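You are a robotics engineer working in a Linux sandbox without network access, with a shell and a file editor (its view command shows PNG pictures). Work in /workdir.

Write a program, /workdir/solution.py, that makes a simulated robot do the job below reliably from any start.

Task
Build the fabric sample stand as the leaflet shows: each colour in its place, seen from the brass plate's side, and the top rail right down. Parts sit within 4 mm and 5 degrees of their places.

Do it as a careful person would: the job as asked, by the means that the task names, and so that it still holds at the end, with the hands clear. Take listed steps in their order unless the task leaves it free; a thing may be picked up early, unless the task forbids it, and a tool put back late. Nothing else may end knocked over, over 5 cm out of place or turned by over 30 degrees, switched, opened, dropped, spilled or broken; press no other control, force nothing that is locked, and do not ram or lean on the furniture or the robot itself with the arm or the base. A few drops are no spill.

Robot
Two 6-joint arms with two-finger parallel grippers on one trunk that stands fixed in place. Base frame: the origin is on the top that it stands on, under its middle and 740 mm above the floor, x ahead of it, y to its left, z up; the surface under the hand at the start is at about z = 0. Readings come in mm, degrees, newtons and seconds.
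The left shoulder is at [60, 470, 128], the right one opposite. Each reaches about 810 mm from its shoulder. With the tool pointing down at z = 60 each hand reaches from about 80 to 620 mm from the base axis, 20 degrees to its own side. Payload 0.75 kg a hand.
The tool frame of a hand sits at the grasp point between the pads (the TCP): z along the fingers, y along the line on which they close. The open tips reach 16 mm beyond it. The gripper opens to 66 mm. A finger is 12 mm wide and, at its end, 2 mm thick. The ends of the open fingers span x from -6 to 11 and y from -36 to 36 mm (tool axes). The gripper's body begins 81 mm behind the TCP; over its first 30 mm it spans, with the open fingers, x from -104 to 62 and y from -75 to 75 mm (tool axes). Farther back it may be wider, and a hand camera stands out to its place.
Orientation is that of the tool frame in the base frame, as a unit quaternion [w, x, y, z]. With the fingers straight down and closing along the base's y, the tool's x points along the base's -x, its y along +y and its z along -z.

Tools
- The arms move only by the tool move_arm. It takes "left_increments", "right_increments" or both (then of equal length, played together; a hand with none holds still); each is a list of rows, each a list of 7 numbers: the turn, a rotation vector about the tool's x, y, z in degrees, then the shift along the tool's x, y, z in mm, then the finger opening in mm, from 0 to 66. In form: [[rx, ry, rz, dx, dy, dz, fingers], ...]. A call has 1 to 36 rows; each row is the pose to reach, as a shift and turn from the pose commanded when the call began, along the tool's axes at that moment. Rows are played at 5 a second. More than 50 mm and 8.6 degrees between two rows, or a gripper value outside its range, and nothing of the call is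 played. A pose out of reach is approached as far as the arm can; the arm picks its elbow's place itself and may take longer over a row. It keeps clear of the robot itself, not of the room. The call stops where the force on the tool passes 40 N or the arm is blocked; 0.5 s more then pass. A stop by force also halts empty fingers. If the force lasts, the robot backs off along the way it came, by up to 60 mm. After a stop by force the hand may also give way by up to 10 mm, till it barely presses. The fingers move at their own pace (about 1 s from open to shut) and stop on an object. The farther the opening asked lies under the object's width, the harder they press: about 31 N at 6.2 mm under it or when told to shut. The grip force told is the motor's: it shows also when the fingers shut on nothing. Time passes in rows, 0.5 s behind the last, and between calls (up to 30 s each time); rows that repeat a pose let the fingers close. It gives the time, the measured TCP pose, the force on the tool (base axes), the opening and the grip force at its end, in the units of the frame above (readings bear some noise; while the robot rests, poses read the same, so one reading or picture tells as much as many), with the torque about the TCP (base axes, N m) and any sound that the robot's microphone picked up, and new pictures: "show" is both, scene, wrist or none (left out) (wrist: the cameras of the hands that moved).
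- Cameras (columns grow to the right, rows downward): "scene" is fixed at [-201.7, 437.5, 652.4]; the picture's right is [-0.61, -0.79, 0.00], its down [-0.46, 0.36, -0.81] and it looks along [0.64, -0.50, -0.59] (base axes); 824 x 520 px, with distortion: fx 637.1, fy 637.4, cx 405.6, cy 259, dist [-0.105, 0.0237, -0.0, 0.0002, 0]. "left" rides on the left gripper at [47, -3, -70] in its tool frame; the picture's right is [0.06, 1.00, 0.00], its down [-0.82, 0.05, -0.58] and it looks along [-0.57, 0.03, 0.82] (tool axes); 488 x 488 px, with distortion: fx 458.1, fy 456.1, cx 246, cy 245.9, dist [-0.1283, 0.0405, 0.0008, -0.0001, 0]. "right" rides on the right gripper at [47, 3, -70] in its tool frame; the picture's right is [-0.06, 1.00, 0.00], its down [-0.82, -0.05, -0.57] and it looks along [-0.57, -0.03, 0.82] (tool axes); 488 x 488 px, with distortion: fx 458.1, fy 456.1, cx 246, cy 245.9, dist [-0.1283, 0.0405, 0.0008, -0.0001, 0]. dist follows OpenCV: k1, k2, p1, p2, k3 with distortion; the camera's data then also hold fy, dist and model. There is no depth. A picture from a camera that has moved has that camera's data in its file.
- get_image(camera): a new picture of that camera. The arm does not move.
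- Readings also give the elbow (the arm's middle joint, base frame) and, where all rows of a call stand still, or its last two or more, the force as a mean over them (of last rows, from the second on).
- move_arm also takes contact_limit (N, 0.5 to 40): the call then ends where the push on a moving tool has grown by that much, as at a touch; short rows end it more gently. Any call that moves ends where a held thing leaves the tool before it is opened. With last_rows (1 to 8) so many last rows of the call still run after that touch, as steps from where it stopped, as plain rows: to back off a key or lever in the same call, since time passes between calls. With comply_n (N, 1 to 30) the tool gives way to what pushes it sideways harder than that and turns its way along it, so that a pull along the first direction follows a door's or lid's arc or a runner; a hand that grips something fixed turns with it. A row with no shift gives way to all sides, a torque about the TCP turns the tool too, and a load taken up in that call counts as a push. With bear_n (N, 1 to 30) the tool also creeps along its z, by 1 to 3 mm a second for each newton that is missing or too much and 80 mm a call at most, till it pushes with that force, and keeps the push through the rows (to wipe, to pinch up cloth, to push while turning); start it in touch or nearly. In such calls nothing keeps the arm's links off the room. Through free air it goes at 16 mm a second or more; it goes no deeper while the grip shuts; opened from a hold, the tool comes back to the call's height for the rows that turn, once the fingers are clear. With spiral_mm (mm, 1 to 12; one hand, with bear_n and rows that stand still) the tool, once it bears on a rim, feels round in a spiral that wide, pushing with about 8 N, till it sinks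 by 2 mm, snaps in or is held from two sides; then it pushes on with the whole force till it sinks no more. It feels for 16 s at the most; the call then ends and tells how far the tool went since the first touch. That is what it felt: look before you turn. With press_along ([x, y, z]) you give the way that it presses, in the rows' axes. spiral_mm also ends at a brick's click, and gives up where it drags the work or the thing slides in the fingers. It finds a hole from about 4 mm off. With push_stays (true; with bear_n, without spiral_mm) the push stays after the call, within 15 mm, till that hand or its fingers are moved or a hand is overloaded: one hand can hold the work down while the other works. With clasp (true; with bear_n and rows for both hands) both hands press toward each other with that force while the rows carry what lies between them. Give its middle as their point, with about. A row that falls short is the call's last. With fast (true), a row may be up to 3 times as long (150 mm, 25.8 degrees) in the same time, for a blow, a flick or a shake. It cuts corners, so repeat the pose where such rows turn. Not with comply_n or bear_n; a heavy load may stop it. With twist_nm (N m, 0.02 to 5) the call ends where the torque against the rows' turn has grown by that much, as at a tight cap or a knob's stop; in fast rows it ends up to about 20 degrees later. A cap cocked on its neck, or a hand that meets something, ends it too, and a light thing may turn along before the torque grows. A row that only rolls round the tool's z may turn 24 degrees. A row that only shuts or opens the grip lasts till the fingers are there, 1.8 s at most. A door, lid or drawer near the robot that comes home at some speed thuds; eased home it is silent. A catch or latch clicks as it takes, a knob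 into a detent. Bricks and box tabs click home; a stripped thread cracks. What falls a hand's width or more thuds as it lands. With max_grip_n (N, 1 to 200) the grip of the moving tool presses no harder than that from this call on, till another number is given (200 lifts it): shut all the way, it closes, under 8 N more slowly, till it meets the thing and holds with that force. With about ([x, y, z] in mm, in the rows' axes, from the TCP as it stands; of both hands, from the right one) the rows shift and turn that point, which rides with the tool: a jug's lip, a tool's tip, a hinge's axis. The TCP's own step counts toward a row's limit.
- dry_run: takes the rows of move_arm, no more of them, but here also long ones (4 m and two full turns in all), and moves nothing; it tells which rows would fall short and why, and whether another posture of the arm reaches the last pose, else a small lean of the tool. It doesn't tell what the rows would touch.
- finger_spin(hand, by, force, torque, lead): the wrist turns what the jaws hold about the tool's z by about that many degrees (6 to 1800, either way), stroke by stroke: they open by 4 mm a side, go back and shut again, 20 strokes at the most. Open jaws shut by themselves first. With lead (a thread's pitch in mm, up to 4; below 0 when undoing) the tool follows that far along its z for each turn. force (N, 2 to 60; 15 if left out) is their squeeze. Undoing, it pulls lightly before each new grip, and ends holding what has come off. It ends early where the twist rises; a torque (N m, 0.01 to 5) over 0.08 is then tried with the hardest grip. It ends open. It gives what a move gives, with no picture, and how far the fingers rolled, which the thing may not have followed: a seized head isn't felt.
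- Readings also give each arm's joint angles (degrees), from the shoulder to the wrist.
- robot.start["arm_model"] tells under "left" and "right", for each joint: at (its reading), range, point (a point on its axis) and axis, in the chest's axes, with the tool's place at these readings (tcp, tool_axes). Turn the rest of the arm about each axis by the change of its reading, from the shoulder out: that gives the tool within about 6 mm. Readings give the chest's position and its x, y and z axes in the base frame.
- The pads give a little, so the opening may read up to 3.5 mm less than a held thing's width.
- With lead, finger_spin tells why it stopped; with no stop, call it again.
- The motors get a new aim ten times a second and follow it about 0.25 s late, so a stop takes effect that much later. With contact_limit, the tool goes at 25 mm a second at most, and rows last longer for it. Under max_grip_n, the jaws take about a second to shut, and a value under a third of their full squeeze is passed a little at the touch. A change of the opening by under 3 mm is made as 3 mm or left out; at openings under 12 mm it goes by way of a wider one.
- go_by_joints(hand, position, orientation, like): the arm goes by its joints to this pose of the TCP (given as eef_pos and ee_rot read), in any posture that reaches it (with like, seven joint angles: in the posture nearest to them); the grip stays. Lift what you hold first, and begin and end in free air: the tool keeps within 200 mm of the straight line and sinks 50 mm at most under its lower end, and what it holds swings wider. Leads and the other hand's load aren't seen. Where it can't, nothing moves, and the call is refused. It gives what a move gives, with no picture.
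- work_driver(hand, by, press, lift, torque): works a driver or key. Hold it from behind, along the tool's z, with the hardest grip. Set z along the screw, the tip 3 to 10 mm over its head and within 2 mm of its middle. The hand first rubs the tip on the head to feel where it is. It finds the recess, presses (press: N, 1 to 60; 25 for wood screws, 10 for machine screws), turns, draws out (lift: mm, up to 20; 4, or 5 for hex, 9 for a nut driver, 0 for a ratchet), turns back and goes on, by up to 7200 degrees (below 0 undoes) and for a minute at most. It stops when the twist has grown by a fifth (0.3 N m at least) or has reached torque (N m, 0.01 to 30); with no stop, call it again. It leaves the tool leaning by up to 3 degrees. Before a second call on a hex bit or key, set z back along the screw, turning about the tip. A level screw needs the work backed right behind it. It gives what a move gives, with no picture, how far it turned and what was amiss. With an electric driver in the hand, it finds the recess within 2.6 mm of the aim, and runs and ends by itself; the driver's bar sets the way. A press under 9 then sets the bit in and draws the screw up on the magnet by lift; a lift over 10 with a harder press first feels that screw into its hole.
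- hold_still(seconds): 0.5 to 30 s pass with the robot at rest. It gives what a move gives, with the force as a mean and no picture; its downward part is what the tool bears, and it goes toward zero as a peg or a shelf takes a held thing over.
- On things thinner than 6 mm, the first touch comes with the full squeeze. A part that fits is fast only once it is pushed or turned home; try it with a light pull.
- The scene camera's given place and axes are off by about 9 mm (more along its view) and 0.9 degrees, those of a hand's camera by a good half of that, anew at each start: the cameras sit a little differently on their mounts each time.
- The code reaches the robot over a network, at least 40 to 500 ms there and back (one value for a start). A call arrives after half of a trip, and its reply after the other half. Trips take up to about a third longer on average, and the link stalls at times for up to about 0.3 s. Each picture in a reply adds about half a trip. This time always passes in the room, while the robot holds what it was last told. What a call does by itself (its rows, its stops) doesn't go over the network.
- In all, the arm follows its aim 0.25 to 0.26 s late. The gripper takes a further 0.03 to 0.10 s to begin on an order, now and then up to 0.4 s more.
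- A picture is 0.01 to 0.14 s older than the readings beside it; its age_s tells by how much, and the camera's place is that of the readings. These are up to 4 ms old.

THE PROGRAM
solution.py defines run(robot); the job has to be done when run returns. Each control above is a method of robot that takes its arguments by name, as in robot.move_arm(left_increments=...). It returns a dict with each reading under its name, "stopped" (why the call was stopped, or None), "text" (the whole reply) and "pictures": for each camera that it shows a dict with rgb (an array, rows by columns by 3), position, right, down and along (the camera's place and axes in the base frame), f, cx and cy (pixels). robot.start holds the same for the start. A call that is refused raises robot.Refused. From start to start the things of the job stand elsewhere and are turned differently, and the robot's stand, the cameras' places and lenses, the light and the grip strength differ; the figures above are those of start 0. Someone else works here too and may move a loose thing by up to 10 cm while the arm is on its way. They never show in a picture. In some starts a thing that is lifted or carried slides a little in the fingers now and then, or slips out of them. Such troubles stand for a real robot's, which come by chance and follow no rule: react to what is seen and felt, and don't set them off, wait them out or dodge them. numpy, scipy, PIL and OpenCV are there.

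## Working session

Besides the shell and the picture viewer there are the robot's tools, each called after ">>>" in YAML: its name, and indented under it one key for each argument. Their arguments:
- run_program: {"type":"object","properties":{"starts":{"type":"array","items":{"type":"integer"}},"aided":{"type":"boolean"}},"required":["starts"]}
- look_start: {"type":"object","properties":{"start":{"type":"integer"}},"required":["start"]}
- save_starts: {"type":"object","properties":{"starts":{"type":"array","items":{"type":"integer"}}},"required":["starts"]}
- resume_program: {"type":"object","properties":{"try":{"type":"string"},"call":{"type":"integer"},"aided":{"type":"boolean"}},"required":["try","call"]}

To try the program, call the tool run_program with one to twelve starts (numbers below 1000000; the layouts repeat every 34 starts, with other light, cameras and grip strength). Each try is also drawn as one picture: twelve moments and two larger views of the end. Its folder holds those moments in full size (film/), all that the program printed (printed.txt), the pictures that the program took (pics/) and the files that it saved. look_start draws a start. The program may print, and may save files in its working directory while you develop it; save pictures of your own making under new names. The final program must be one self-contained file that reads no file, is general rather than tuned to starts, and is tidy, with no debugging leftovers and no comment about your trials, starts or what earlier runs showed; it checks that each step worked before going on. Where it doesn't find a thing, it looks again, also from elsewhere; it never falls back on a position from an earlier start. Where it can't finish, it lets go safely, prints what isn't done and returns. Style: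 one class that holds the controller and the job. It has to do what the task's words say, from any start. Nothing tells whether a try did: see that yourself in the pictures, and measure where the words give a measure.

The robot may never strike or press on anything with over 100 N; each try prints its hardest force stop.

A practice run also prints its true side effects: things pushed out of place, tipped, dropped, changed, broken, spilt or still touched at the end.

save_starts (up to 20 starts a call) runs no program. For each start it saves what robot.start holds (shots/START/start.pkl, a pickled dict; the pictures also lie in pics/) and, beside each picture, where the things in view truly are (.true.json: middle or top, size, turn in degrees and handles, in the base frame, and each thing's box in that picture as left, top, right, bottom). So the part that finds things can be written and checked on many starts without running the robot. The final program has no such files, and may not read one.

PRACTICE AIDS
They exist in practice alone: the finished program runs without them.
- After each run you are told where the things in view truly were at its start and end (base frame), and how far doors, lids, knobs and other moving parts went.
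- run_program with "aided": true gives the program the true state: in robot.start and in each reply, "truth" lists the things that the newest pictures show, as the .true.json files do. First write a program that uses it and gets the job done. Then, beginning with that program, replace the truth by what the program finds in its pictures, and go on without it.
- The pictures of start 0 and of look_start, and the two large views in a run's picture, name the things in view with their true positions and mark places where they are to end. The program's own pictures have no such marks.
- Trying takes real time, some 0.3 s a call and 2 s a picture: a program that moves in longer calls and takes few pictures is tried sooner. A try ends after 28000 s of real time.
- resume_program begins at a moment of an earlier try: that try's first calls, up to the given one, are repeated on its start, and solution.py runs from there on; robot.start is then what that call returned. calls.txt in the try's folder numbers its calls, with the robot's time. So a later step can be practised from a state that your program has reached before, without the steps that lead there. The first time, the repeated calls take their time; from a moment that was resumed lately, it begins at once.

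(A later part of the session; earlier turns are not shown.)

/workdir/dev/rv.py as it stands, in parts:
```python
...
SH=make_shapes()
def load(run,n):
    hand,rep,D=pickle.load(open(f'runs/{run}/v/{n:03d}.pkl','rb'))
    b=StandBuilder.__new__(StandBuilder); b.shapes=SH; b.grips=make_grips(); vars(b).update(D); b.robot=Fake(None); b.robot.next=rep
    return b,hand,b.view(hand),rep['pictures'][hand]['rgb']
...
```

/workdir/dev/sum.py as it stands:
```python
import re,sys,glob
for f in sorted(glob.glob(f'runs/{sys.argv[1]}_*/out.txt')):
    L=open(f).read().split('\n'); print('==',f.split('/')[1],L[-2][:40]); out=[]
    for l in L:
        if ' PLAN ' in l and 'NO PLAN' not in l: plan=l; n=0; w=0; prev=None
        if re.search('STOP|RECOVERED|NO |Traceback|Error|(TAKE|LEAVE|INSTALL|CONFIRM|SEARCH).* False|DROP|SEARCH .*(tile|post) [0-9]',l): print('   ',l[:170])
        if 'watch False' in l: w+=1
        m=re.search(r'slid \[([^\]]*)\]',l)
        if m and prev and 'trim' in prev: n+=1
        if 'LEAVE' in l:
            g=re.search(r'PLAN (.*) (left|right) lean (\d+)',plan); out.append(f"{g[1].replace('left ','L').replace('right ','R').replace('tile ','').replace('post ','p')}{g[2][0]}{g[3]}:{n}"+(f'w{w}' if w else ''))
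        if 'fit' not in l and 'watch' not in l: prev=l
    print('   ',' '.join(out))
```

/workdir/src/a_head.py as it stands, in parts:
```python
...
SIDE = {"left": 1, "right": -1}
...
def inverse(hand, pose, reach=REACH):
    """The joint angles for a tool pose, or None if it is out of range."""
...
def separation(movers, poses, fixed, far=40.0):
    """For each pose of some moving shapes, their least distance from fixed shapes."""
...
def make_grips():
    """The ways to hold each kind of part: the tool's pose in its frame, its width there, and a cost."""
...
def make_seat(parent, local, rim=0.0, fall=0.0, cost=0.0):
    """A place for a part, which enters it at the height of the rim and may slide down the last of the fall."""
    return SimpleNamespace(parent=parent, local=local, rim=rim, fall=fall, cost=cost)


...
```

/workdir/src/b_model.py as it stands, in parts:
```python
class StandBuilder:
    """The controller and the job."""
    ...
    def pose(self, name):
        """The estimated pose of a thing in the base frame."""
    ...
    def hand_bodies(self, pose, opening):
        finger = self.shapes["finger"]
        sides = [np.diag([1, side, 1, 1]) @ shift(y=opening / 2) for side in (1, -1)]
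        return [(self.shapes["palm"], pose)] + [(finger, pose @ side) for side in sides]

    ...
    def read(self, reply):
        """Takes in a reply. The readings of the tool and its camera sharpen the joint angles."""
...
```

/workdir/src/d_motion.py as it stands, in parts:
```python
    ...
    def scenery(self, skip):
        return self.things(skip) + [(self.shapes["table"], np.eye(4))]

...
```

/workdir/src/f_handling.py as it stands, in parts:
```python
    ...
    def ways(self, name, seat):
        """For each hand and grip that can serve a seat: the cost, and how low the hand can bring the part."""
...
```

>>> run_program:
  starts: [15,16,17,18]
  aided: true

```text
start 15: the program ran to its end; ended at 470 s after 123 calls; force stops 0; side effects: none; picture: runs/022_start15/film.png
truly, at the start (base frame, mm): grooved post middle [480.0, 343.0, 81.0], turned -75.0 degrees; grooved post middle [492.0, 296.0, 81.0], turned -75.0 degrees; grooved post middle [504.0, 250.0, 81.0], turned -75.0 degrees; grooved post middle [516.0, 203.0, 81.0], turned -75.0 degrees; grooved post middle [528.0, 157.0, 81.0], turned -75.0 degrees; fabric tile middle [229.0, -333.0, 34.0], turned -106.0 degrees; fabric tile middle [287.0, 244.0, 34.0], turned -107.0 degrees; fabric tile middle [195.0, 271.0, 34.0], turned -107.0 degrees; fabric tile middle [322.0, -359.0, 34.0], turned -106.0 degrees; fabric tile middle [333.0, 230.0, 34.0], turned -107.0 degrees; fabric tile middle [276.0, -346.0, 34.0], turned -106.0 degrees; fabric tile middle [183.0, -320.0, 34.0], turned -106.0 degrees; fabric tile middle [241.0, 258.0, 34.0], turned -107.0 degrees; top rail middle [445.0, -143.0, 10.0], turned -100.0 degrees; tile holder middle [252.0, -340.0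, 10.0], turned -106.0 degrees; tile holder middle [264.0, 251.0, 10.0], turned -107.0 degrees
truly, at the end (base frame, mm): grooved post middle [337.0, -73.0, 45.0], turned 29.0 degrees; grooved post middle [492.0, 296.0, 81.0], turned -75.0 degrees; grooved post middle [504.0, 250.0, 81.0], turned -75.0 degrees; grooved post middle [516.0, 203.0, 81.0], turned -75.0 degrees; grooved post middle [528.0, 157.0, 81.0], turned -75.0 degrees; fabric tile middle [229.0, -333.0, 34.0], turned -106.0 degrees; fabric tile middle [287.0, 244.0, 34.0], turned -107.0 degrees; fabric tile middle [195.0, 271.0, 34.0], turned -107.0 degrees; fabric tile middle [322.0, -359.0, 34.0], turned -106.0 degrees; fabric tile middle [333.0, 230.0, 34.0], turned -107.0 degrees; fabric tile middle [276.0, -346.0, 34.0], turned -106.0 degrees; fabric tile middle [183.0, -320.0, 34.0], turned -106.0 degrees; fabric tile middle [241.0, 258.0, 34.0], turned -107.0 degrees; top rail middle [445.0, -143.0, 10.0], turned -100.0 degrees; tile holder middle [252.0, -340.0, 10.0], turned -106.0 degrees; tile holder middle [264.0, 251.0, 10.0], turned -107.0 degrees
the post slipped out of the fingers
Not fitted: post 1, post 2, post 3, post 4, post 5, the yellow tile, the teal tile, the red tile, the black tile, the blue tile, the white tile, the green tile, the pink tile, the rail

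start 16: the program ran to its end; ended at 566 s after 204 calls; force stops 0; side effects: none; picture: runs/022_start16/film.png
truly, at the start (base frame, mm): grooved post middle [489.0, 355.0, 81.0], turned -89.0 degrees; grooved post middle [490.0, 307.0, 81.0], turned -89.0 degrees; grooved post middle [491.0, 259.0, 81.0], turned -89.0 degrees; grooved post middle [492.0, 211.0, 81.0], turned -89.0 degrees; grooved post middle [493.0, 163.0, 81.0], turned -89.0 degrees; fabric tile middle [267.0, -270.0, 34.0], turned -74.0 degrees; fabric tile middle [200.0, 257.0, 34.0], turned -108.0 degrees; fabric tile middle [109.0, 286.0, 34.0], turned -108.0 degrees; fabric tile middle [359.0, -243.0, 34.0], turned -74.0 degrees; fabric tile middle [246.0, 242.0, 34.0], turned -108.0 degrees; fabric tile middle [313.0, -257.0, 34.0], turned -74.0 degrees; fabric tile middle [220.0, -283.0, 34.0], turned -74.0 degrees; fabric tile middle [154.0, 272.0, 34.0], turned -108.0 degrees; top rail middle [431.0, -219.0, 10.0], turned -91.0 degrees; tile holder middle [290.0, -263.0, 10.0], turned -74.0 degrees; model drawer middle [340.0, 563.0, 10.0], turned -90.0 degrees
truly, at the end (base frame, mm): grooved post middle [285.0, -136.0, 85.0], turned -90.0 degrees; grooved post middle [285.0, -68.0, 85.0], turned -90.0 degrees; grooved post middle [285.0, 0.0, 85.0], turned -90.0 degrees; grooved post middle [576.0, 155.0, 11.0], turned -177.0 degrees; grooved post middle [492.0, 162.0, 81.0], turned -89.0 degrees; fabric tile middle [267.0, -270.0, 34.0], turned -74.0 degrees; fabric tile middle [200.0, 257.0, 34.0], turned -108.0 degrees; fabric tile middle [109.0, 286.0, 34.0], turned -108.0 degrees; fabric tile middle [359.0, -243.0, 34.0], turned -74.0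 degrees; fabric tile middle [246.0, 242.0, 34.0], turned -108.0 degrees; fabric tile middle [313.0, -257.0, 34.0], turned -74.0 degrees; fabric tile middle [220.0, -283.0, 34.0], turned -74.0 degrees; fabric tile middle [154.0, 272.0, 34.0], turned -108.0 degrees; top rail middle [431.0, -219.0, 10.0], turned -91.0 degrees; tile holder middle [290.0, -263.0, 10.0], turned -74.0 degrees; tile holder middle [177.0, 264.0, 10.0], turned -108.0 degrees
the post slipped out of the fingers
Not fitted: post 4, post 5, the yellow tile, the teal tile, the red tile, the black tile, the blue tile, the white tile, the green tile, the pink tile, the rail

start 17: the program ran to its end; ended at 1778 s after 688 calls; force stops 13, the hardest at 40 N; side effects: none; picture: runs/022_start17/film.png
truly, at the start (base frame, mm): grooved post middle [500.0, 321.0, 81.0], turned -72.0 degrees; grooved post middle [515.0, 275.0, 81.0], turned -72.0 degrees; grooved post middle [530.0, 229.0, 81.0], turned -72.0 degrees; grooved post middle [545.0, 184.0, 81.0], turned -72.0 degrees; grooved post middle [559.0, 138.0, 81.0], turned -72.0 degrees; fabric tile middle [321.0, -333.0, 34.0], turned -107.0 degrees; fabric tile middle [234.0, 210.0, 34.0], turned -110.0 degrees; fabric tile middle [144.0, 243.0, 34.0], turned -110.0 degrees; fabric tile middle [413.0, -361.0, 34.0], turned -107.0 degrees; fabric tile middle [279.0, 193.0, 34.0], turned -110.0 degrees; fabric tile middle [367.0, -347.0, 34.0], turned -107.0 degrees; fabric tile middle [275.0, -319.0, 34.0], turned -107.0 degrees; fabric tile middle [189.0, 227.0, 34.0], turned -110.0 degrees; top rail middle [480.0, -255.0, 10.0], turned -90.0 degrees; tile holder middle [344.0, -340.0, 10.0], turned -107.0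 degrees; model vase middle [313.0, 522.0, 19.0], turned -90.0 degrees
truly, at the end (base frame, mm): grooved post middle [335.0, -186.0, 85.0], turned -90.0 degrees; grooved post middle [335.0, -118.0, 85.0], turned -90.0 degrees; grooved post middle [335.0, -50.0, 85.0], turned -90.0 degrees; grooved post middle [335.0, 18.0, 85.0], turned -90.0 degrees; grooved post middle [335.0, 87.0, 85.0], turned -90.0 degrees; fabric tile middle [336.0, 53.0, 62.0], turned -90.0 degrees; fabric tile middle [335.0, -16.0, 62.0], turned -90.0 degrees; fabric tile middle [335.0, -84.0, 62.0], turned -90.0 degrees; fabric tile middle [335.0, -152.0, 62.0], turned -90.0 degrees; fabric tile middle [336.0, 53.0, 119.0], turned -90.0 degrees; fabric tile middle [385.0, -249.0, 28.0], turned -3.0 degrees; fabric tile middle [335.0, -84.0, 119.0], turned -89.0 degrees; top rail middle [335.0, -49.0, 159.0], turned -90.0 degrees; tile holder middle [342.0, -339.0, 10.0], turned -107.0 degrees; model vase middle [313.0, 522.0, 19.0], turned -90.0 degrees; tile holder middle [211.0, 219.0, 10.0], turned -110.0 degrees
the tile slipped out of the fingers
the tile slipped out of the fingers
the rail slipped out of the fingers
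The stand is built.

start 18: the program ran to its end; ended at 791 s after 240 calls; force stops 0; side effects: none; picture: runs/022_start18/film.png
truly, at the start (base frame, mm): grooved post middle [471.0, 331.0, 81.0], turned -89.0 degrees; grooved post middle [473.0, 283.0, 81.0], turned -89.0 degrees; grooved post middle [474.0, 235.0, 81.0], turned -89.0 degrees; grooved post middle [475.0, 187.0, 81.0], turned -89.0 degrees; grooved post middle [476.0, 139.0, 81.0], turned -89.0 degrees; fabric tile middle [275.0, -366.0, 34.0], turned -83.0 degrees; fabric tile middle [260.0, 209.0, 34.0], turned -79.0 degrees; fabric tile middle [166.0, 190.0, 34.0], turned -79.0 degrees; fabric tile middle [370.0, -355.0, 34.0], turned -83.0 degrees; fabric tile middle [307.0, 219.0, 34.0], turned -79.0 degrees; fabric tile middle [323.0, -360.0, 34.0], turned -83.0 degrees; fabric tile middle [227.0, -371.0, 34.0], turned -83.0 degrees; fabric tile middle [213.0, 200.0, 34.0], turned -79.0 degrees; top rail middle [462.0, -194.0, 10.0], turned -79.0 degrees; tile holder middle [299.0, -363.0, 10.0], turned -83.0 degrees; model vase middle [313.0, 522.0, 19.0], turned -90.0 degrees
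truly, at the end (base frame, mm): grooved post middle [335.0, -186.0, 85.0], turned -90.0 degrees; grooved post middle [335.0, -118.0, 85.0], turned -90.0 degrees; grooved post middle [335.0, -50.0, 85.0], turned -90.0 degrees; grooved post middle [335.0, 18.0, 85.0], turned -90.0 degrees; grooved post middle [360.0, 138.0, 11.0], turned -102.0 degrees; fabric tile middle [275.0, -366.0, 34.0], turned -83.0 degrees; fabric tile middle [260.0, 209.0, 34.0], turned -78.0 degrees; fabric tile middle [166.0, 190.0, 34.0], turned -78.0 degrees; fabric tile middle [370.0, -355.0, 34.0], turned -83.0 degrees; fabric tile middle [307.0, 219.0, 34.0], turned -78.0 degrees; fabric tile middle [323.0, -360.0, 34.0], turned -83.0 degrees; fabric tile middle [227.0, -371.0, 34.0], turned -83.0 degrees; fabric tile middle [213.0, 200.0, 34.0], turned -78.0 degrees; top rail middle [462.0, -194.0, 10.0], turned -79.0 degrees; tile holder middle [299.0, -363.0, 10.0], turned -83.0 degrees; model vase middle [313.0, 522.0, 19.0], turned -90.0 degrees
the post slipped out of the fingers
Not fitted: post 5, the yellow tile, the teal tile, the red tile, the black tile, the blue tile, the white tile, the green tile, the pink tile, the rail
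```

```bash
cd /workdir; python3 dev/sum.py 022
```

```text
== 022_start15 [120 t451 c121] MARK post 4
    [0 t0 c0] DROPS {'right tile 1', 'post 4', 'left tile 1'}
    [56 t192 c24] DROP post 4 0.65 [323. -35. 438. -20. -14.  -3.]
    [91 t298 c47] CONFIRM post 4 False post rack est [477.1 341.9  78.8] [ 0.2  0.6 14.5] true ([492.0, 296.0, 81.0], -75.0, 0)
    [96 t318 c48] CONFIRM post 4 False base est [ 330.6 -186.5   85.5] [-0.2  0.1 -0.1] true ([337.0, -73.0, 45.0], 29.0, 90)
    [120 t451 c121] SEARCH post 4 False [322.8 -34.5 437.9 -19.9 -13.6  -3.3]
    [120 t451 c121] RECOVERED post 4 False
    [120 t451 c121] INSTALL post 4 False
    
== 022_start16 [201 t547 c87] MARK post 1
    [0 t0 c0] DROPS {'right tile 2', 'post 1', 'left tile 0'}
    [155 t403 c42] DROP post 1 0.18 [492. 218.  98.  -1.  -3.   1.]
    [190 t508 c66] CONFIRM post 1 False post rack est [497.1 212.3  81.5] [ 0.1 -0.3  1.3] true ([492.0, 162.0, 81.0], -89.0, 0)
    [196 t526 c68] CONFIRM post 1 False base est [290.2  68.7  84.1] [-0.  -0.3 -0.1] true ([285.0, 0.0, 85.0], -90.0, 0)
    [201 t547 c86] SEARCH post 1 True [578.1 228.3  11.   66.7  70.9 -66.7]
    [201 t547 c86] RECOVERED post 1 True
    [201 t547 c87] NO PLAN post 1
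    [201 t547 c87] INSTALL post 1 False
    p4l45:1 p3l35:1 p2l15:1
== 022_start17 [685 t1763 c169] MARK rail
    [0 t0 c0] DROPS {'left tile 1', 'right tile 2', 'post 0', 'rail'}
    [213 t544 c51] DROP post 0 0.22 [538. 127.  55.   0.   0.  16.]
    [400 t1053 c89] DROP right tile 2 0.3 [ 382. -309.  138.    3.   -6.  -13.]
    [431 t1149 c112] CONFIRM right tile 2 False right rack est [ 366.8 -346.4   36.8] [ -0.2   0.1 -17.1] true ([273.0, -318.0, 34.0], -107.0, 0)
    [435 t1162 c114] RECOVERED right tile 2 True
    [473 t1274 c122] DROP left tile 1 0.76 [341. -90. 194.  -4.  -0.  -3.]
    [505 t1365 c139] CONFIRM left tile 1 False left rack est [190.4 227.6  32.8] [ -0.   -0.4 -20.5] true ([335.0, 52.0, 62.0], -90.0, 0)
    [508 t1377 c140] RECOVERED left tile 1 True
    [517 t1400 c141] DROP rail 0.2 [ 481. -246.   94.    2.   -3.   -0.]
    [543 t1476 c155] RECOVERED rail True
    [560 t1521 c157] STOP stopped in row 5 (right hand): the force on the tool passed its limit at 40 N (the readings are from after the stop); the commanded pose is now the 
    [560 t1521 c157] STOPPED right stopped in row 5 (right hand): the force on the tool passed its limit at 40 N (the readings are from after the stop); the commanded pose is
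    [570 t1537 c158] STOP stopped in row 5 (right hand): the force on the tool passed its limit at 40 N (the readings are from after the stop); the commanded pose is now the 
    [570 t1537 c158] STOPPED right stopped in row 5 (right hand): the force on the tool passed its limit at 40 N (the readings are from after the stop); the commanded pose is
    [578 t1548 c158] STOP stopped in row 5 (right hand): the force on the tool passed its limit at 40 N (the readings are from after the stop); the commanded pose is now the 
    [578 t1548 c158] STOPPED right stopped in row 5 (right hand): the force on the tool passed its limit at 40 N (the readings are from after the stop); the commanded pose is
    [581 t1552 c158] STOP stopped in row 5 (right hand): the force on the tool passed its limit at 40 N (the readings are from after the stop); the commanded pose is now the 
    [581 t1552 c158] STOPPED right stopped in row 5 (right hand): the force on the tool passed its limit at 40 N (the readings are from after the stop); the commanded pose is
    [583 t1558 c158] STOP stopped in row 24 (right hand): the force on the tool passed its limit at 40 N (the readings are from after the stop); the commanded pose is now the
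    [583 t1558 c158] STOPPED right stopped in row 24 (right hand): the force on the tool passed its limit at 40 N (the readings are from after the stop); the commanded pose i
    [585 t1564 c158] STOP stopped in row 21 (right hand): the force on the tool passed its limit at 40 N (the readings are from after the stop); the commanded pose is now the
    [585 t1564 c158] STOPPED right stopped in row 21 (right hand): the force on the tool passed its limit at 40 N (the readings are from after the stop); the commanded pose i
    [591 t1572 c159] STOP stopped in row 7 (right hand): the force on the tool passed its limit at 40 N (the readings are from after the stop); the commanded pose is now the 
    [591 t1572 c159] STOPPED right stopped in row 7 (right hand): the force on the tool passed its limit at 40 N (the readings are from after the stop); the commanded pose is
    [615 t1620 c160] STOP stopped in row 26 (right hand): the force on the tool passed its limit at 40 N (the readings are from after the stop); the commanded pose is now the
    [615 t1620 c160] STOPPED right stopped in row 26 (right hand): the force on the tool passed its limit at 40 N (the readings are from after the stop); the commanded pose i
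    [617 t1626 c160] STOP stopped in row 23 (right hand): the force on the tool passed its limit at 40 N (the readings are from after the stop); the commanded pose is now the
    [617 t1626 c160] STOPPED right stopped in row 23 (right hand): the force on the tool passed its limit at 40 N (the readings are from after the stop); the commanded pose i
    [623 t1641 c163] STOP stopped in row 9 (right hand): the force on the tool passed its limit at 40 N (the readings are from after the stop); the commanded pose is now the 
    [623 t1641 c163] STOPPED right stopped in row 9 (right hand): the force on the tool passed its limit at 40 N (the readings are from after the stop); the commanded pose is
    [647 t1686 c164] STOP stopped in row 25 (right hand): the force on the tool passed its limit at 40 N (the readings are from after the stop); the commanded pose is now the
    [647 t1686 c164] STOPPED right stopped in row 25 (right hand): the force on the tool passed its limit at 40 N (the readings are from after the stop); the commanded pose i
    [649 t1692 c164] STOP stopped in row 24 (right hand): the force on the tool passed its limit at 40 N (the readings are from after the stop); the commanded pose is now the
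    [649 t1692 c164] STOPPED right stopped in row 24 (right hand): the force on the tool passed its limit at 40 N (the readings are from after the stop); the commanded pose i
    [655 t1702 c164] STOP stopped in row 10 (right hand): the force on the tool passed its limit at 40 N (the readings are from after the stop); the commanded pose is now the
    [655 t1702 c164] STOPPED right stopped in row 10 (right hand): the force on the tool passed its limit at 40 N (the readings are from after the stop); the commanded pose i
    p4l60:1 p3l45:1 p2l35:1 p1l25:2 p0l35:1 R1r40:1 L2l30:1 L0l40:1 R3r0:1 L3l10:1 R0r10:1 railr20:1
== 022_start18 [237 t775 c105] MARK post 0
    [0 t0 c0] DROPS {'left tile 3', 'right tile 0', 'post 0'}
    [190 t591 c48] DROP post 0 0.28 [443. 125.  78.  -1.  -1.   0.]
    [223 t709 c74] CONFIRM post 0 False post rack est [471.7 144.1  77.5] [-0.6  0.2  0.8] true ([360.0, 138.0, 11.0], -102.0, 90)
    [228 t728 c75] CONFIRM post 0 False base est [334.1  89.7  86.6] [-0.  -0.2 -0.8] true ([335.0, 18.0, 85.0], -90.0, 0)
    [237 t775 c104] SEARCH post 0 True [ 429.   127.5   11.  -121.1   12.5  121.1]
    [237 t775 c104] RECOVERED post 0 True
    [237 t775 c105] NO PLAN post 0
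    [237 t775 c105] INSTALL post 0 False
    p4l60:1 p3l45:1 p2l35:1 p1l15:1
```

```bash
cd /workdir; awk -F'[][ ]' '$2>=400 && $2<=436' runs/022_start17/out.txt | cut -c1-190; echo; awk -F'[][ ]' '$2>=543 && $2<=586' runs/022_start17/out.txt | cut -c1-420
```

```text
[400 t1053 c89] DROP right tile 2 0.3 [ 382. -309.  138.    3.   -6.  -13.]
[402 t1057 c89] RECOVER right tile 2
[402 t1057 c89] MARK mishap
[412 t1080 c94] spot 99 base 0.41 [336.3 -49.7  -0.1  -0.   -0.   -0.3]
[414 t1088 c98] spot 100 base 0.46 [336.3 -49.9  -0.1  -0.   -0.   -0.2]
[414 t1088 c98] SEARCH base True [336.3 -49.9  -0.1  -0.   -0.   -0.2]
[417 t1100 c101] spot 101 right rack 0.69 [ 343.2 -339.8   -0.1    0.     0.   -17.2]
[417 t1100 c101] SEARCH right rack True [ 343.2 -339.8   -0.1    0.     0.   -17.2]
[420 t1108 c104] spot 102 rail 0.61 [ 481.7 -255.6   -0.     0.     0.    -0.2]
[420 t1108 c104] SEARCH rail True [ 481.7 -255.6   -0.     0.     0.    -0.2]
[423 t1119 c107] spot 103 left rack 0.79 [214.  218.3   0.1  -0.   -0.  -20.5]
[423 t1119 c107] SEARCH left rack True [214.  218.3   0.1  -0.   -0.  -20.5]
[426 t1129 c110] spot 104 post rack 0.73 [533.  229.7  -0.1  -0.    0.   17.3]
[426 t1129 c110] SEARCH post rack True [533.  229.7  -0.1  -0.    0.   17.3]
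[429 t1143 c111] fit 105 r {'right rack': 0.99, 'right tile 0': 1.0, 'right tile 2': 0.37} [ 0.9  0.5 -0.1  0.1  0.  -0. ]
[431 t1149 c112] fit 106 r {'right rack': 1.0, 'right tile 0': 0.88, 'right tile 2': 0.0} [ 0.7  0.7 -0.4  0.1  0.1  0.1]
[431 t1149 c112] CONFIRM right tile 2 False right rack est [ 366.8 -346.4   36.8] [ -0.2   0.1 -17.1] true ([273.0, -318.0, 34.0], -107.0, 0)
[435 t1162 c114] fit 107 r {'base': 0.91, 'right tile 1': 1.0, 'right tile 2': 0.81, 'right tile 3': 0.88, 'left tile 0': 1.0, 'left tile 2': 1.0, 'left tile 3': 1.0, 'post 0': 0.98, 'post 1
[435 t1162 c114] CONFIRM right tile 2 True base est [336.3 -15.8 118.2] [-0.1  0.4 -0.2] true ([336.0, -16.0, 62.0], -90.0, 0)
[435 t1162 c114] RECOVERED right tile 2 True
[435 t1162 c114] INSTALL right tile 2 True
[435 t1162 c114] MARK right tile 2
[435 t1162 c115] PLAN right tile 0 right lean 10 [-0. -1.] to [336. -84.  91.  -0.  -0.  -0.] fall 0.0

[543 t1476 c155] fit 131 r {'rail': 0.93} [ 2.2  0.   0.2 -0.  -0.   4.1]
[543 t1476 c155] CONFIRM rail True None est [ 483.5 -255.5   10. ] [-0.   0.   5.9] true ([482.0, -246.0, 10.0], -84.0, 0)
[543 t1476 c155] RECOVERED rail True
[543 t1476 c155] PLAN rail right lean 20 [-0.  -0.9] to [336. -50. 149.  -0.  -0.  -0.] fall 0.0
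[546 t1487 c156] fit 132 r {'rail': 1.0} [ 1.   8.6  0.   0.5 -0.   0.2]
[548 t1490 c156]   trim 0 [-0.9  0.7 -0.8] [ 0.  -0.  -0.3]
[549 t1492 c156]   trim 0 [-0.6  0.5 -1. ] [-0.   0.   0.2]
[551 t1497 c156] TAKE rail True 33.6 [ 0.  -0.5  1.2  0.  -0.  -0. ]
[554 t1510 c157] fit 133 l {'base': 0.93, 'right tile 0': 0.78, 'right tile 1': 0.25, 'right tile 2': 0.67, 'right tile 3': 0.0, 'left tile 0': 0.62, 'left tile 1': 0.12, 'left tile 2': 0.62, 'left tile 3': 0.93, 'post 0': 0.36, 'post 1': 0.73, 'post 2': 0.7, 'post 3': 0.87, 'post 4': 0.72} [ 0.9  0.9  0.3 -0.1 -0.1 -0. ]
[554 t1510 c157] fit 133 l {'rail': 0.94} [  1.6  -8.1   1.5 -13.8   0.8   0.1]
[554 t1510 c157]   watch True hd -45 rel [  2.2  -7.9  43.9 -12.9  -0.1  -0. ] slip [ -0.1  -7.3   1.4 -13.8   0.6   0.2] est [338.1 -55.3 202.2] [-12.9  -0.1  -0.3] true ([334.0, -49.0, 202.0], -90.0, 13)
[555 t1511 c157] fit 134 r {'rail': 1.0} [-0.2  0.9  1.1 -0.1  0.1 -0.4]
[556 t1514 c157]   slid [ 0.5  0.9 39.4  2.3 -1.4 -0. ] [8.2, 9.1, 15.4] 33.3
[560 t1521 c157] STOP stopped in row 5 (right hand): the force on the tool passed its limit at 40 N (the readings are from after the stop); the commanded pose is now the measured one [65.7, 33.3] [[153.2, 172.4, 303.0], [331.4, -45.1, 205.7]]
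[560 t1521 c157] STOPPED right stopped in row 5 (right hand): the force on the tool passed its limit at 40 N (the readings are from after the stop); the commanded pose is now the measured one [] [5.5, 5.4, 5.1]
[563 t1524 c157]   trim 7 [-1.8  1.1 24.7 -1.3  0.9 35.7] [ 2.3 -2.1 -0.1]
[564 t1525 c157] fit 135 l {'base': 0.97, 'right tile 0': 0.9, 'right tile 1': 0.12, 'right tile 2': 0.62, 'right tile 3': 0.12, 'left tile 0': 0.5, 'left tile 1': 0.22, 'left tile 2': 0.62, 'left tile 3': 0.8, 'post 0': 0.38, 'post 1': 0.8, 'post 2': 0.95, 'post 3': 0.74, 'post 4': 0.72} [ 0.9 -1.5 -0.7 -0.1 -0.  -0. ]
[564 t1525 c158] fit 135 l {'rail': 0.0} [-0.  0. -0. -0.  0.  0.]
[564 t1525 c158] fit 135 l {'rail': 0.89} [  0.   -3.1   3.6 -16.3  -0.3  -0. ]
[564 t1525 c158]   watch True hd -45 rel [ -1.8  -2.1  42.1 -14.   -2.3  -0.5] slip [ -0.2  -8.5   6.5 -30.2   0.3  -0.1] est [333.9 -49.3 200.4] [-14.   -2.3  -0.7] true ([330.0, -42.0, 200.0], -91.0, 15)
[566 t1530 c158] fit 136 l {'base': 1.0, 'right tile 0': 0.44, 'right tile 1': 0.0, 'right tile 2': 0.55, 'right tile 3': 0.38, 'left tile 0': 0.5, 'left tile 1': 0.5, 'left tile 2': 0.62, 'left tile 3': 1.0, 'post 0': 0.64, 'post 1': 0.95, 'post 2': 0.93, 'post 3': 0.68, 'post 4': 0.89} [ 1.5 -1.2 -0.8 -0.1 -0.   0. ]
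[566 t1530 c158] fit 136 l {'rail': 0.88} [-0.1 -0.1 -0.   0.3 -0.2  0.1]
[566 t1530 c158]   watch True hd -58 rel [ -2.3  -2.3  42.  -13.7  -2.3  -0.3] slip [ -0.2  -8.7   6.4 -30.    0.2   0. ] est [333.6 -49.8 200.2] [-13.7  -2.4  -0.6] true ([329.0, -42.0, 200.0], -91.0, 15)
[570 t1537 c158] STOP stopped in row 5 (right hand): the force on the tool passed its limit at 40 N (the readings are from after the stop); the commanded pose is now the measured one [65.7, 33.3] [[177.7, 176.9, 298.7], [334.1, -47.8, 208.2]]
[570 t1537 c158] STOPPED right stopped in row 5 (right hand): the force on the tool passed its limit at 40 N (the readings are from after the stop); the commanded pose is now the measured one [] [-4.4, -1.6, -1.1]
[573 t1540 c158]   trim 7 [-2.5  2.2 38.3 -0.2  2.1 31.3] [-1.4  2.9 -0.5]
[574 t1541 c158] fit 137 l {'base': 0.82, 'right tile 0': 0.0, 'right tile 1': 0.12, 'right tile 2': 0.45, 'right tile 3': 0.38, 'left tile 0': 0.5, 'left tile 1': 0.62, 'left tile 2': 0.62, 'left tile 3': 0.88, 'post 0': 0.98, 'post 1': 0.7, 'post 2': 0.67, 'post 3': 0.26, 'post 4': 0.84} [-1.   1.6  1.2 -0.1  0.  -0.1]
[574 t1541 c158] fit 137 l {'rail': 0.91} [ 0.2 -0.2  0.3 -0.2 -0.  -0.2]
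[574 t1541 c158]   watch True hd -58 rel [-1.2  1.8 43.6 -1.6  2.8 -0.7] slip [ -0.2  -8.8   6.6 -30.2   0.1  -0.1] est [335.7 -47.6 202. ] [-1.6  2.8 -0.9] true ([331.0, -40.0, 203.0], -91.0, 3)
[578 t1548 c158] STOP stopped in row 5 (right hand): the force on the tool passed its limit at 40 N (the readings are from after the stop); the commanded pose is now the measured one [65.7, 33.3] [[177.7, 176.6, 297.9], [332.3, -45.8, 208.4]]
[578 t1548 c158] STOPPED right stopped in row 5 (right hand): the force on the tool passed its limit at 40 N (the readings are from after the stop); the commanded pose is now the measured one [] [-1.2, -2.3, 0.6]
[581 t1552 c158] STOP stopped in row 5 (right hand): the force on the tool passed its limit at 40 N (the readings are from after the stop); the commanded pose is now the measured one [65.7, 33.3] [[177.7, 176.7, 297.7], [330.9, -45.9, 208.6]]
[581 t1552 c158] STOPPED right stopped in row 5 (right hand): the force on the tool passed its limit at 40 N (the readings are from after the stop); the commanded pose is now the measured one [] [-2.6, -1.6, 1.6]
[581 t1552 c158]   trim 7 [-1.3  0.9 35.8 -1.   0.9 37.1] [ 0.3  0.2 -0.1]
[583 t1558 c158] STOP stopped in row 24 (right hand): the force on the tool passed its limit at 40 N (the readings are from after the stop); the commanded pose is now the measured one [65.7, 33.3] [[177.6, 177.0, 297.3], [332.5, -43.8, 209.0]]
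[583 t1558 c158] STOPPED right stopped in row 24 (right hand): the force on the tool passed its limit at 40 N (the readings are from after the stop); the commanded pose is now the measured one [] [-1.8, -1.7, 2.5]
[583 t1558 c158]   slid [ 0.2  3.1 45.3  0.8  1.3 -0.2] dip 42.5 [-0.3   0.66 -0.69  1.02  0.66  0.04] [-1.8, -1.7, 2.5]
[585 t1564 c158] STOP stopped in row 21 (right hand): the force on the tool passed its limit at 40 N (the readings are from after the stop); the commanded pose is now the measured one [65.7, 33.3] [[177.5, 177.0, 296.9], [333.6, -42.7, 209.2]]
[585 t1564 c158] STOPPED right stopped in row 21 (right hand): the force on the tool passed its limit at 40 N (the readings are from after the stop); the commanded pose is now the measured one [] [-1.8, -2.8, 1.4]
[585 t1564 c158]   slid [ 1.1  4.2 45.5  0.9  1.8 -0.5] dip 46.8 [-0.05  0.28 -0.33  0.19  0.09  0.48] [-1.8, -2.8, 1.4]
```

View /workdir/runs/022_start17/film.png

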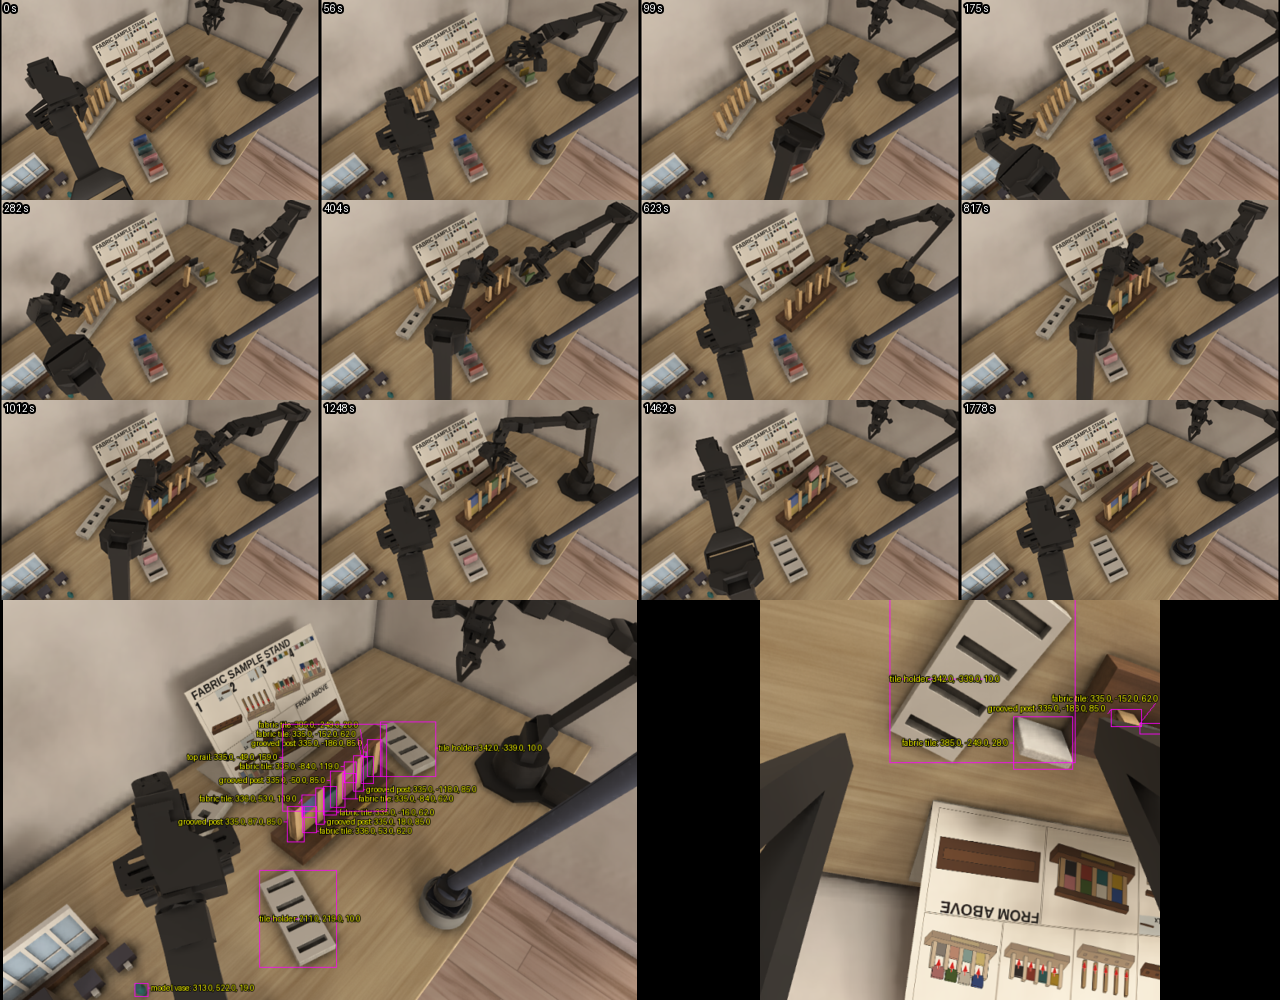

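```bash
cd /workdir; grep -B1 CONFIRM runs/022_start17/out.txt | grep -o "fit [0-9]* [lr]\|CONFIRM [a-z 0-9]* [TF][a-z]*" | paste - - | tr '\n' ';'; cat dev/vs.py dev/rv.py; python3 dev/vs.py 022_start17 4 330 107 123 22 45 66 72 84 91 98 113 130 105
```

```text
fit 29 r	CONFIRM post 4 True;fit 36 r	CONFIRM post 3 True;fit 43 r	CONFIRM post 2 True;fit 55 r	CONFIRM post 1 True;fit 62 r	CONFIRM post 0 True;fit 69 l	CONFIRM right tile 1 True;fit 76 r	CONFIRM left tile 2 True;fit 83 r	CONFIRM left tile 0 True;fit 90 l	CONFIRM right tile 3 True;fit 97 r	CONFIRM left tile 3 True;fit 106 r	CONFIRM right tile 2 False;fit 107 r	CONFIRM right tile 2 True;fit 114 l	CONFIRM right tile 0 True;fit 123 l	CONFIRM left tile 1 False;fit 124 r	CONFIRM left tile 1 True;fit 131 r	CONFIRM rail True;fit 153 l	CONFIRM rail True;import sys,glob,cv2; sys.path.insert(0,'dev'); from logsheet import grid
run,cols,size=sys.argv[1],int(sys.argv[2]),int(sys.argv[3]); F=sorted(glob.glob(f'runs/{run}/v/*.jpg'))
if len(sys.argv)>4:
    N=[]
    for a in sys.argv[4:]: N+=list(range(int(a.split('-')[0]),int(a.split('-')[-1])+1))
    F=[f for f in F if int(f.split('/')[-1][:3]) in N]
grid([cv2.imread(f) for f in F],'dev/a.png',cols,size)
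# replay one saved view
exec(open('dev/off.py').read())
SH=make_shapes()
def load(run,n):
    hand,rep,D=pickle.load(open(f'runs/{run}/v/{n:03d}.pkl','rb'))
    b=StandBuilder.__new__(StandBuilder); b.shapes=SH; b.grips=make_grips(); vars(b).update(D); b.robot=Fake(None); b.robot.next=rep
    return b,hand,b.view(hand),rep['pictures'][hand]['rgb']
def crop(b,v,im,P,scale,half=220):
    c=(v.size-1-project(v,put(inv(b.pose(v.eye)),np.array(P,float))))*scale; c=c.astype(int).clip(half,488*scale-half)
    return im[c[1]-half:c[1]+half,c[0]-half:c[0]+half].copy()
```

View /workdir/dev/a.png

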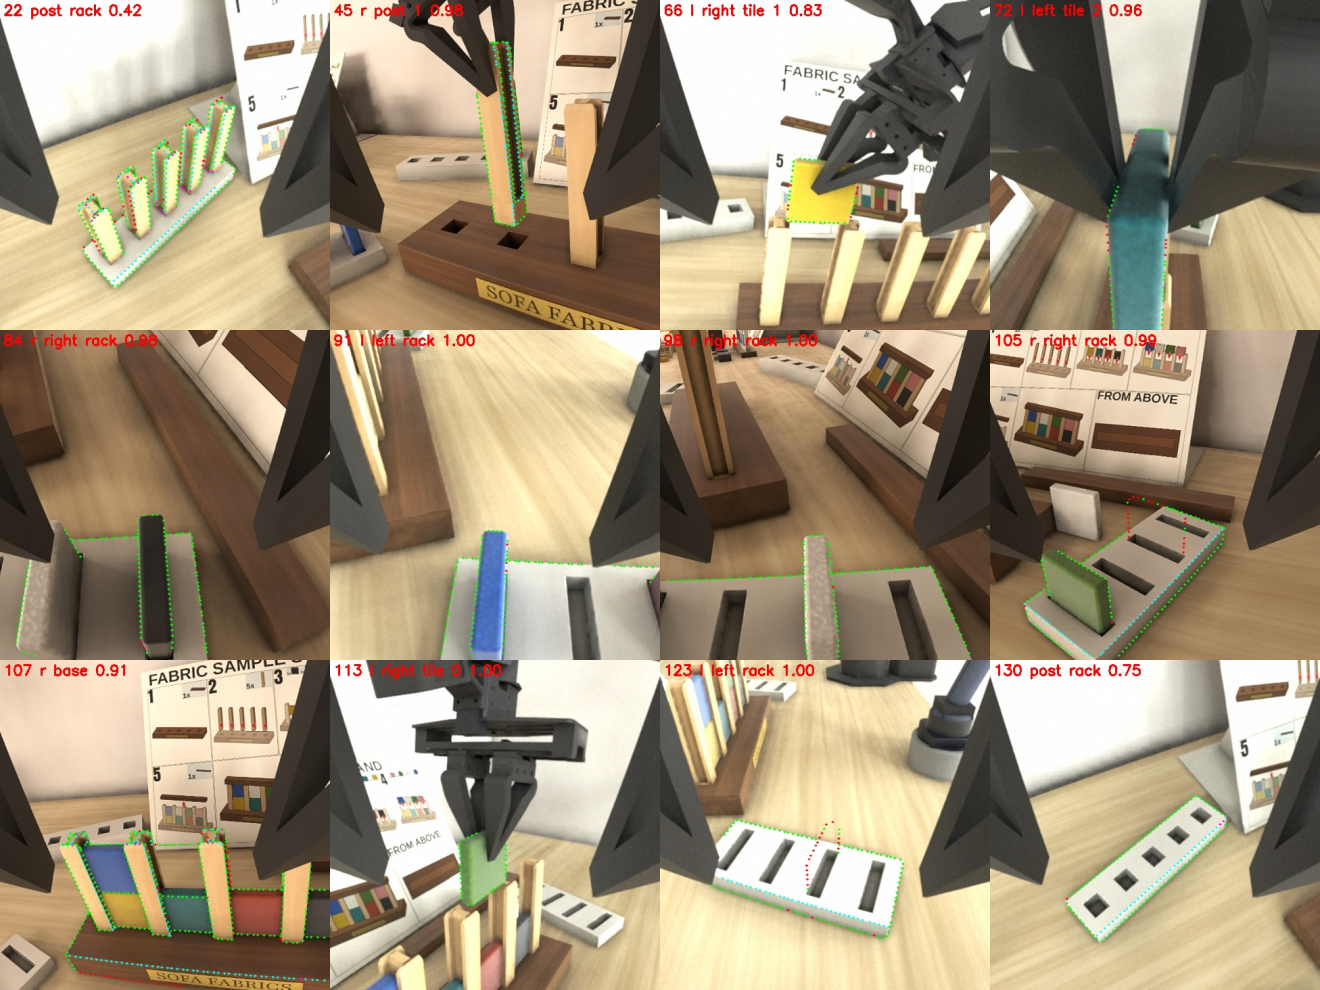

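```bash
cd /workdir; cat dev/off.py | head -30; cat > dev/t14.py <<'E'
exec(open('dev/rv.py').read())
def st(run,n):
    b=StandBuilder.__new__(StandBuilder); b.shapes=SH; b.grips=make_grips(); vars(b).update(pickle.load(open(f'runs/{run}/state_{n}.pkl','rb'))); return b
if __name__=='__main__':
  for run,n,name in(('022_start16',201,'post 1'),('022_start18',237,'post 0')):
    b=st(run,n); pose=b.pose(name); print(pose.round(2), b.pose('base')[:3,3])
    print(b.ways(name,make_seat(None,pose,16)))
    for i,g in enumerate(b.grips['post']):
        tool=pose@g.tool
        if tool[2,2]<-0.5:
            bodies=b.hand_bodies(np.eye(4),g.width)+b.hand_bodies(np.eye(4),g.width+12)[1:]
            print(i,tool[:3,3].round(),tool[:3,2].round(2),[separation(bodies,tool[None],[f],20).round(1)[0] for f in b.scenery(name)[-3:]],separation(bodies,tool[None],b.scenery(name)[:-3],20).round(1),[inverse(h,tool) for h in SIDE])
E
python3 dev/t14.py
```

```text
import sys,pickle,time,glob,json
sys.path.insert(0,'dev'); from logsheet import grid as sheet
src=''.join(open(f).read() for f in sorted(glob.glob('src/[a-z]_*.py')))
exec(compile(src,'core','exec'),globals()); open('dev/core_cat.py','w').write(src)
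np.set_printoptions(suppress=True,linewidth=200,precision=2)
class Fake:
    def __init__(s,start): s.start=start; s.next=None
    def move_arm(s,**kw): return s.next
    def set(s,q,r,gap={}):
        s.next=dict(r)
        for h in SIDE:
            m=forward(h,q[h]); s.next.update({h+'_eef_pos':m[:3,3],h+'_ee_rot':np.roll(Rotation.from_matrix(m[:3,:3]).as_quat(),1),h+'_joint angles':np.insert(q[h],2,0),h+'_opening':gap.get(h,66)})
def draw(b,view,names,rgb,scale=1,text=''):
    im=cv2.resize(rgb[:,:,::-1],None,fx=scale,fy=scale,interpolation=cv2.INTER_CUBIC)
    s=b.outline(view,names)
    if len(s.owner):
        _,px,n,_=b.linearise(view,s); t,f=b.edges_near(view,px,n,2); g=f&(norm(t-px,axis=1)<1)
        for p,k,r in zip(px,g,s.rim): cv2.circle(im,tuple(int(v) for v in ((p+.5)*scale-.5)*16),18,((0,255,0) if r else (255,255,0)) if k else ((0,0,255) if r else (255,0,255)),-1,cv2.LINE_AA,4)
    im=im[::-1,::-1].copy(); cv2.putText(im,text,(5,22),0,0.7,(0,0,255),2); return im
def wire(b,view,bodies,rgb,scale=2,gamma=0.6):
    im=cv2.resize((255*(rgb[:,:,::-1]/255.)**gamma).astype(np.uint8),None,fx=scale,fy=scale,interpolation=cv2.INTER_CUBIC)
    for sh,pose in bodies:
        P=np.vstack([sh.points+sh.along*k*sh.step/4 for k in(-2,-1,0,1)]); P=put(inv(b.pose(view.eye))@pose,P); P=P[P[:,2]>5]
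        for p in project(view,P): cv2.circle(im,tuple(int(v) for v in ((p+.5)*scale-.5)*16),10,(0,255,0),-1,cv2.LINE_AA,4)
    return im[::-1,::-1].copy()
[[  0.     1.     0.06 578.14]
 [  0.     0.06  -1.   228.27]
 [ -1.     0.    -0.    11.02]
 [  0.     0.     0.     1.  ]] [290.66   0.64  -0.23]
{}
2 [586. 101.  11.] [-0.05  0.82 -0.57] [np.int64(20), np.int64(-75), np.int64(-24)] [20] [None, None]
3 [586.  94.  16.] [-0.05  0.82 -0.57] [np.int64(20), np.int64(-74), np.int64(-20)] [20] [None, None]
4 [586. 101.  11.] [-0.04  0.71 -0.71] [np.int64(20), np.int64(-75), np.int64(0)] [20] [None, None]
5 [586.  95.  17.] [-0.04  0.71 -0.71] [np.int64(20), np.int64(-75), np.int64(5)] [20] [None, None]
6 [586. 101.  11.] [-0.03  0.5  -0.87] [np.int64(20), np.int64(-75), np.int64(-2)] [20] [None, None]
7 [586.  97.  18.] [-0.03  0.5  -0.87] [np.int64(20), np.int64(-74), np.int64(4)] [20] [None, None]
22 [586. 101.  11.] [-0.04  0.71 -0.71] [np.int64(20), np.int64(-75), np.int64(-2)] [20] [None, None]
23 [586.  95.  17.] [-0.04  0.71 -0.71] [np.int64(20), np.int64(-74), np.int64(3)] [20] [None, None]
[[  0.    -0.2   -0.98 429.  ]
 [ -0.    -0.98   0.2  127.45]
 [ -1.     0.    -0.    10.98]
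 [  0.     0.     0.     1.  ]] [333.93 -46.44   0.14]
{}
2 [304. 154.  11.] [ 0.8  -0.17 -0.57] [np.int64(20), np.int64(20), np.int64(-25)] [-21] [array([ 73.54,  19.38, 132.96, -96.12,  46.52, -34.29]), None]
3 [297. 155.  16.] [ 0.8  -0.17 -0.57] [np.int64(20), np.int64(20), np.int64(-20)] [-20] [array([ 74.67,  18.17, 133.62, -94.56,  47.  , -35.11]), None]
4 [304. 154.  11.] [ 0.69 -0.14 -0.71] [np.int64(20), np.int64(20), np.int64(0)] [-11] [array([ 69.85,  15.66, 130.31, -81.88,  37.3 , -51.59]), None]
5 [298. 155.  17.] [ 0.69 -0.14 -0.71] [np.int64(20), np.int64(20), np.int64(4)] [-17] [array([ 70.76,  14.29, 130.84, -80.18,  37.94, -52.79]), None]
6 [304. 154.  11.] [ 0.49 -0.1  -0.87] [np.int64(20), np.int64(20), np.int64(-2)] [-20] [array([ 63.74,  13.52, 124.17, -47.96,  32.01, -88.88]), None]
7 [300. 154.  18.] [ 0.49 -0.1  -0.87] [np.int64(20), np.int64(20), np.int64(4)] [-15] [array([ 64.3 ,  12.14, 124.44, -46.68,  33.04, -89.92]), None]
22 [304. 154.  11.] [ 0.69 -0.14 -0.71] [np.int64(20), np.int64(20), np.int64(-2)] [-9] [array([ 69.85,  15.66, 130.31, -81.88,  37.3 , 128.41]), None]
23 [298. 155.  17.] [ 0.69 -0.14 -0.71] [np.int64(20), np.int64(20), np.int64(3)] [-9] [array([ 70.76,  14.29, 130.84, -80.18,  37.94, 127.21]), None]
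```

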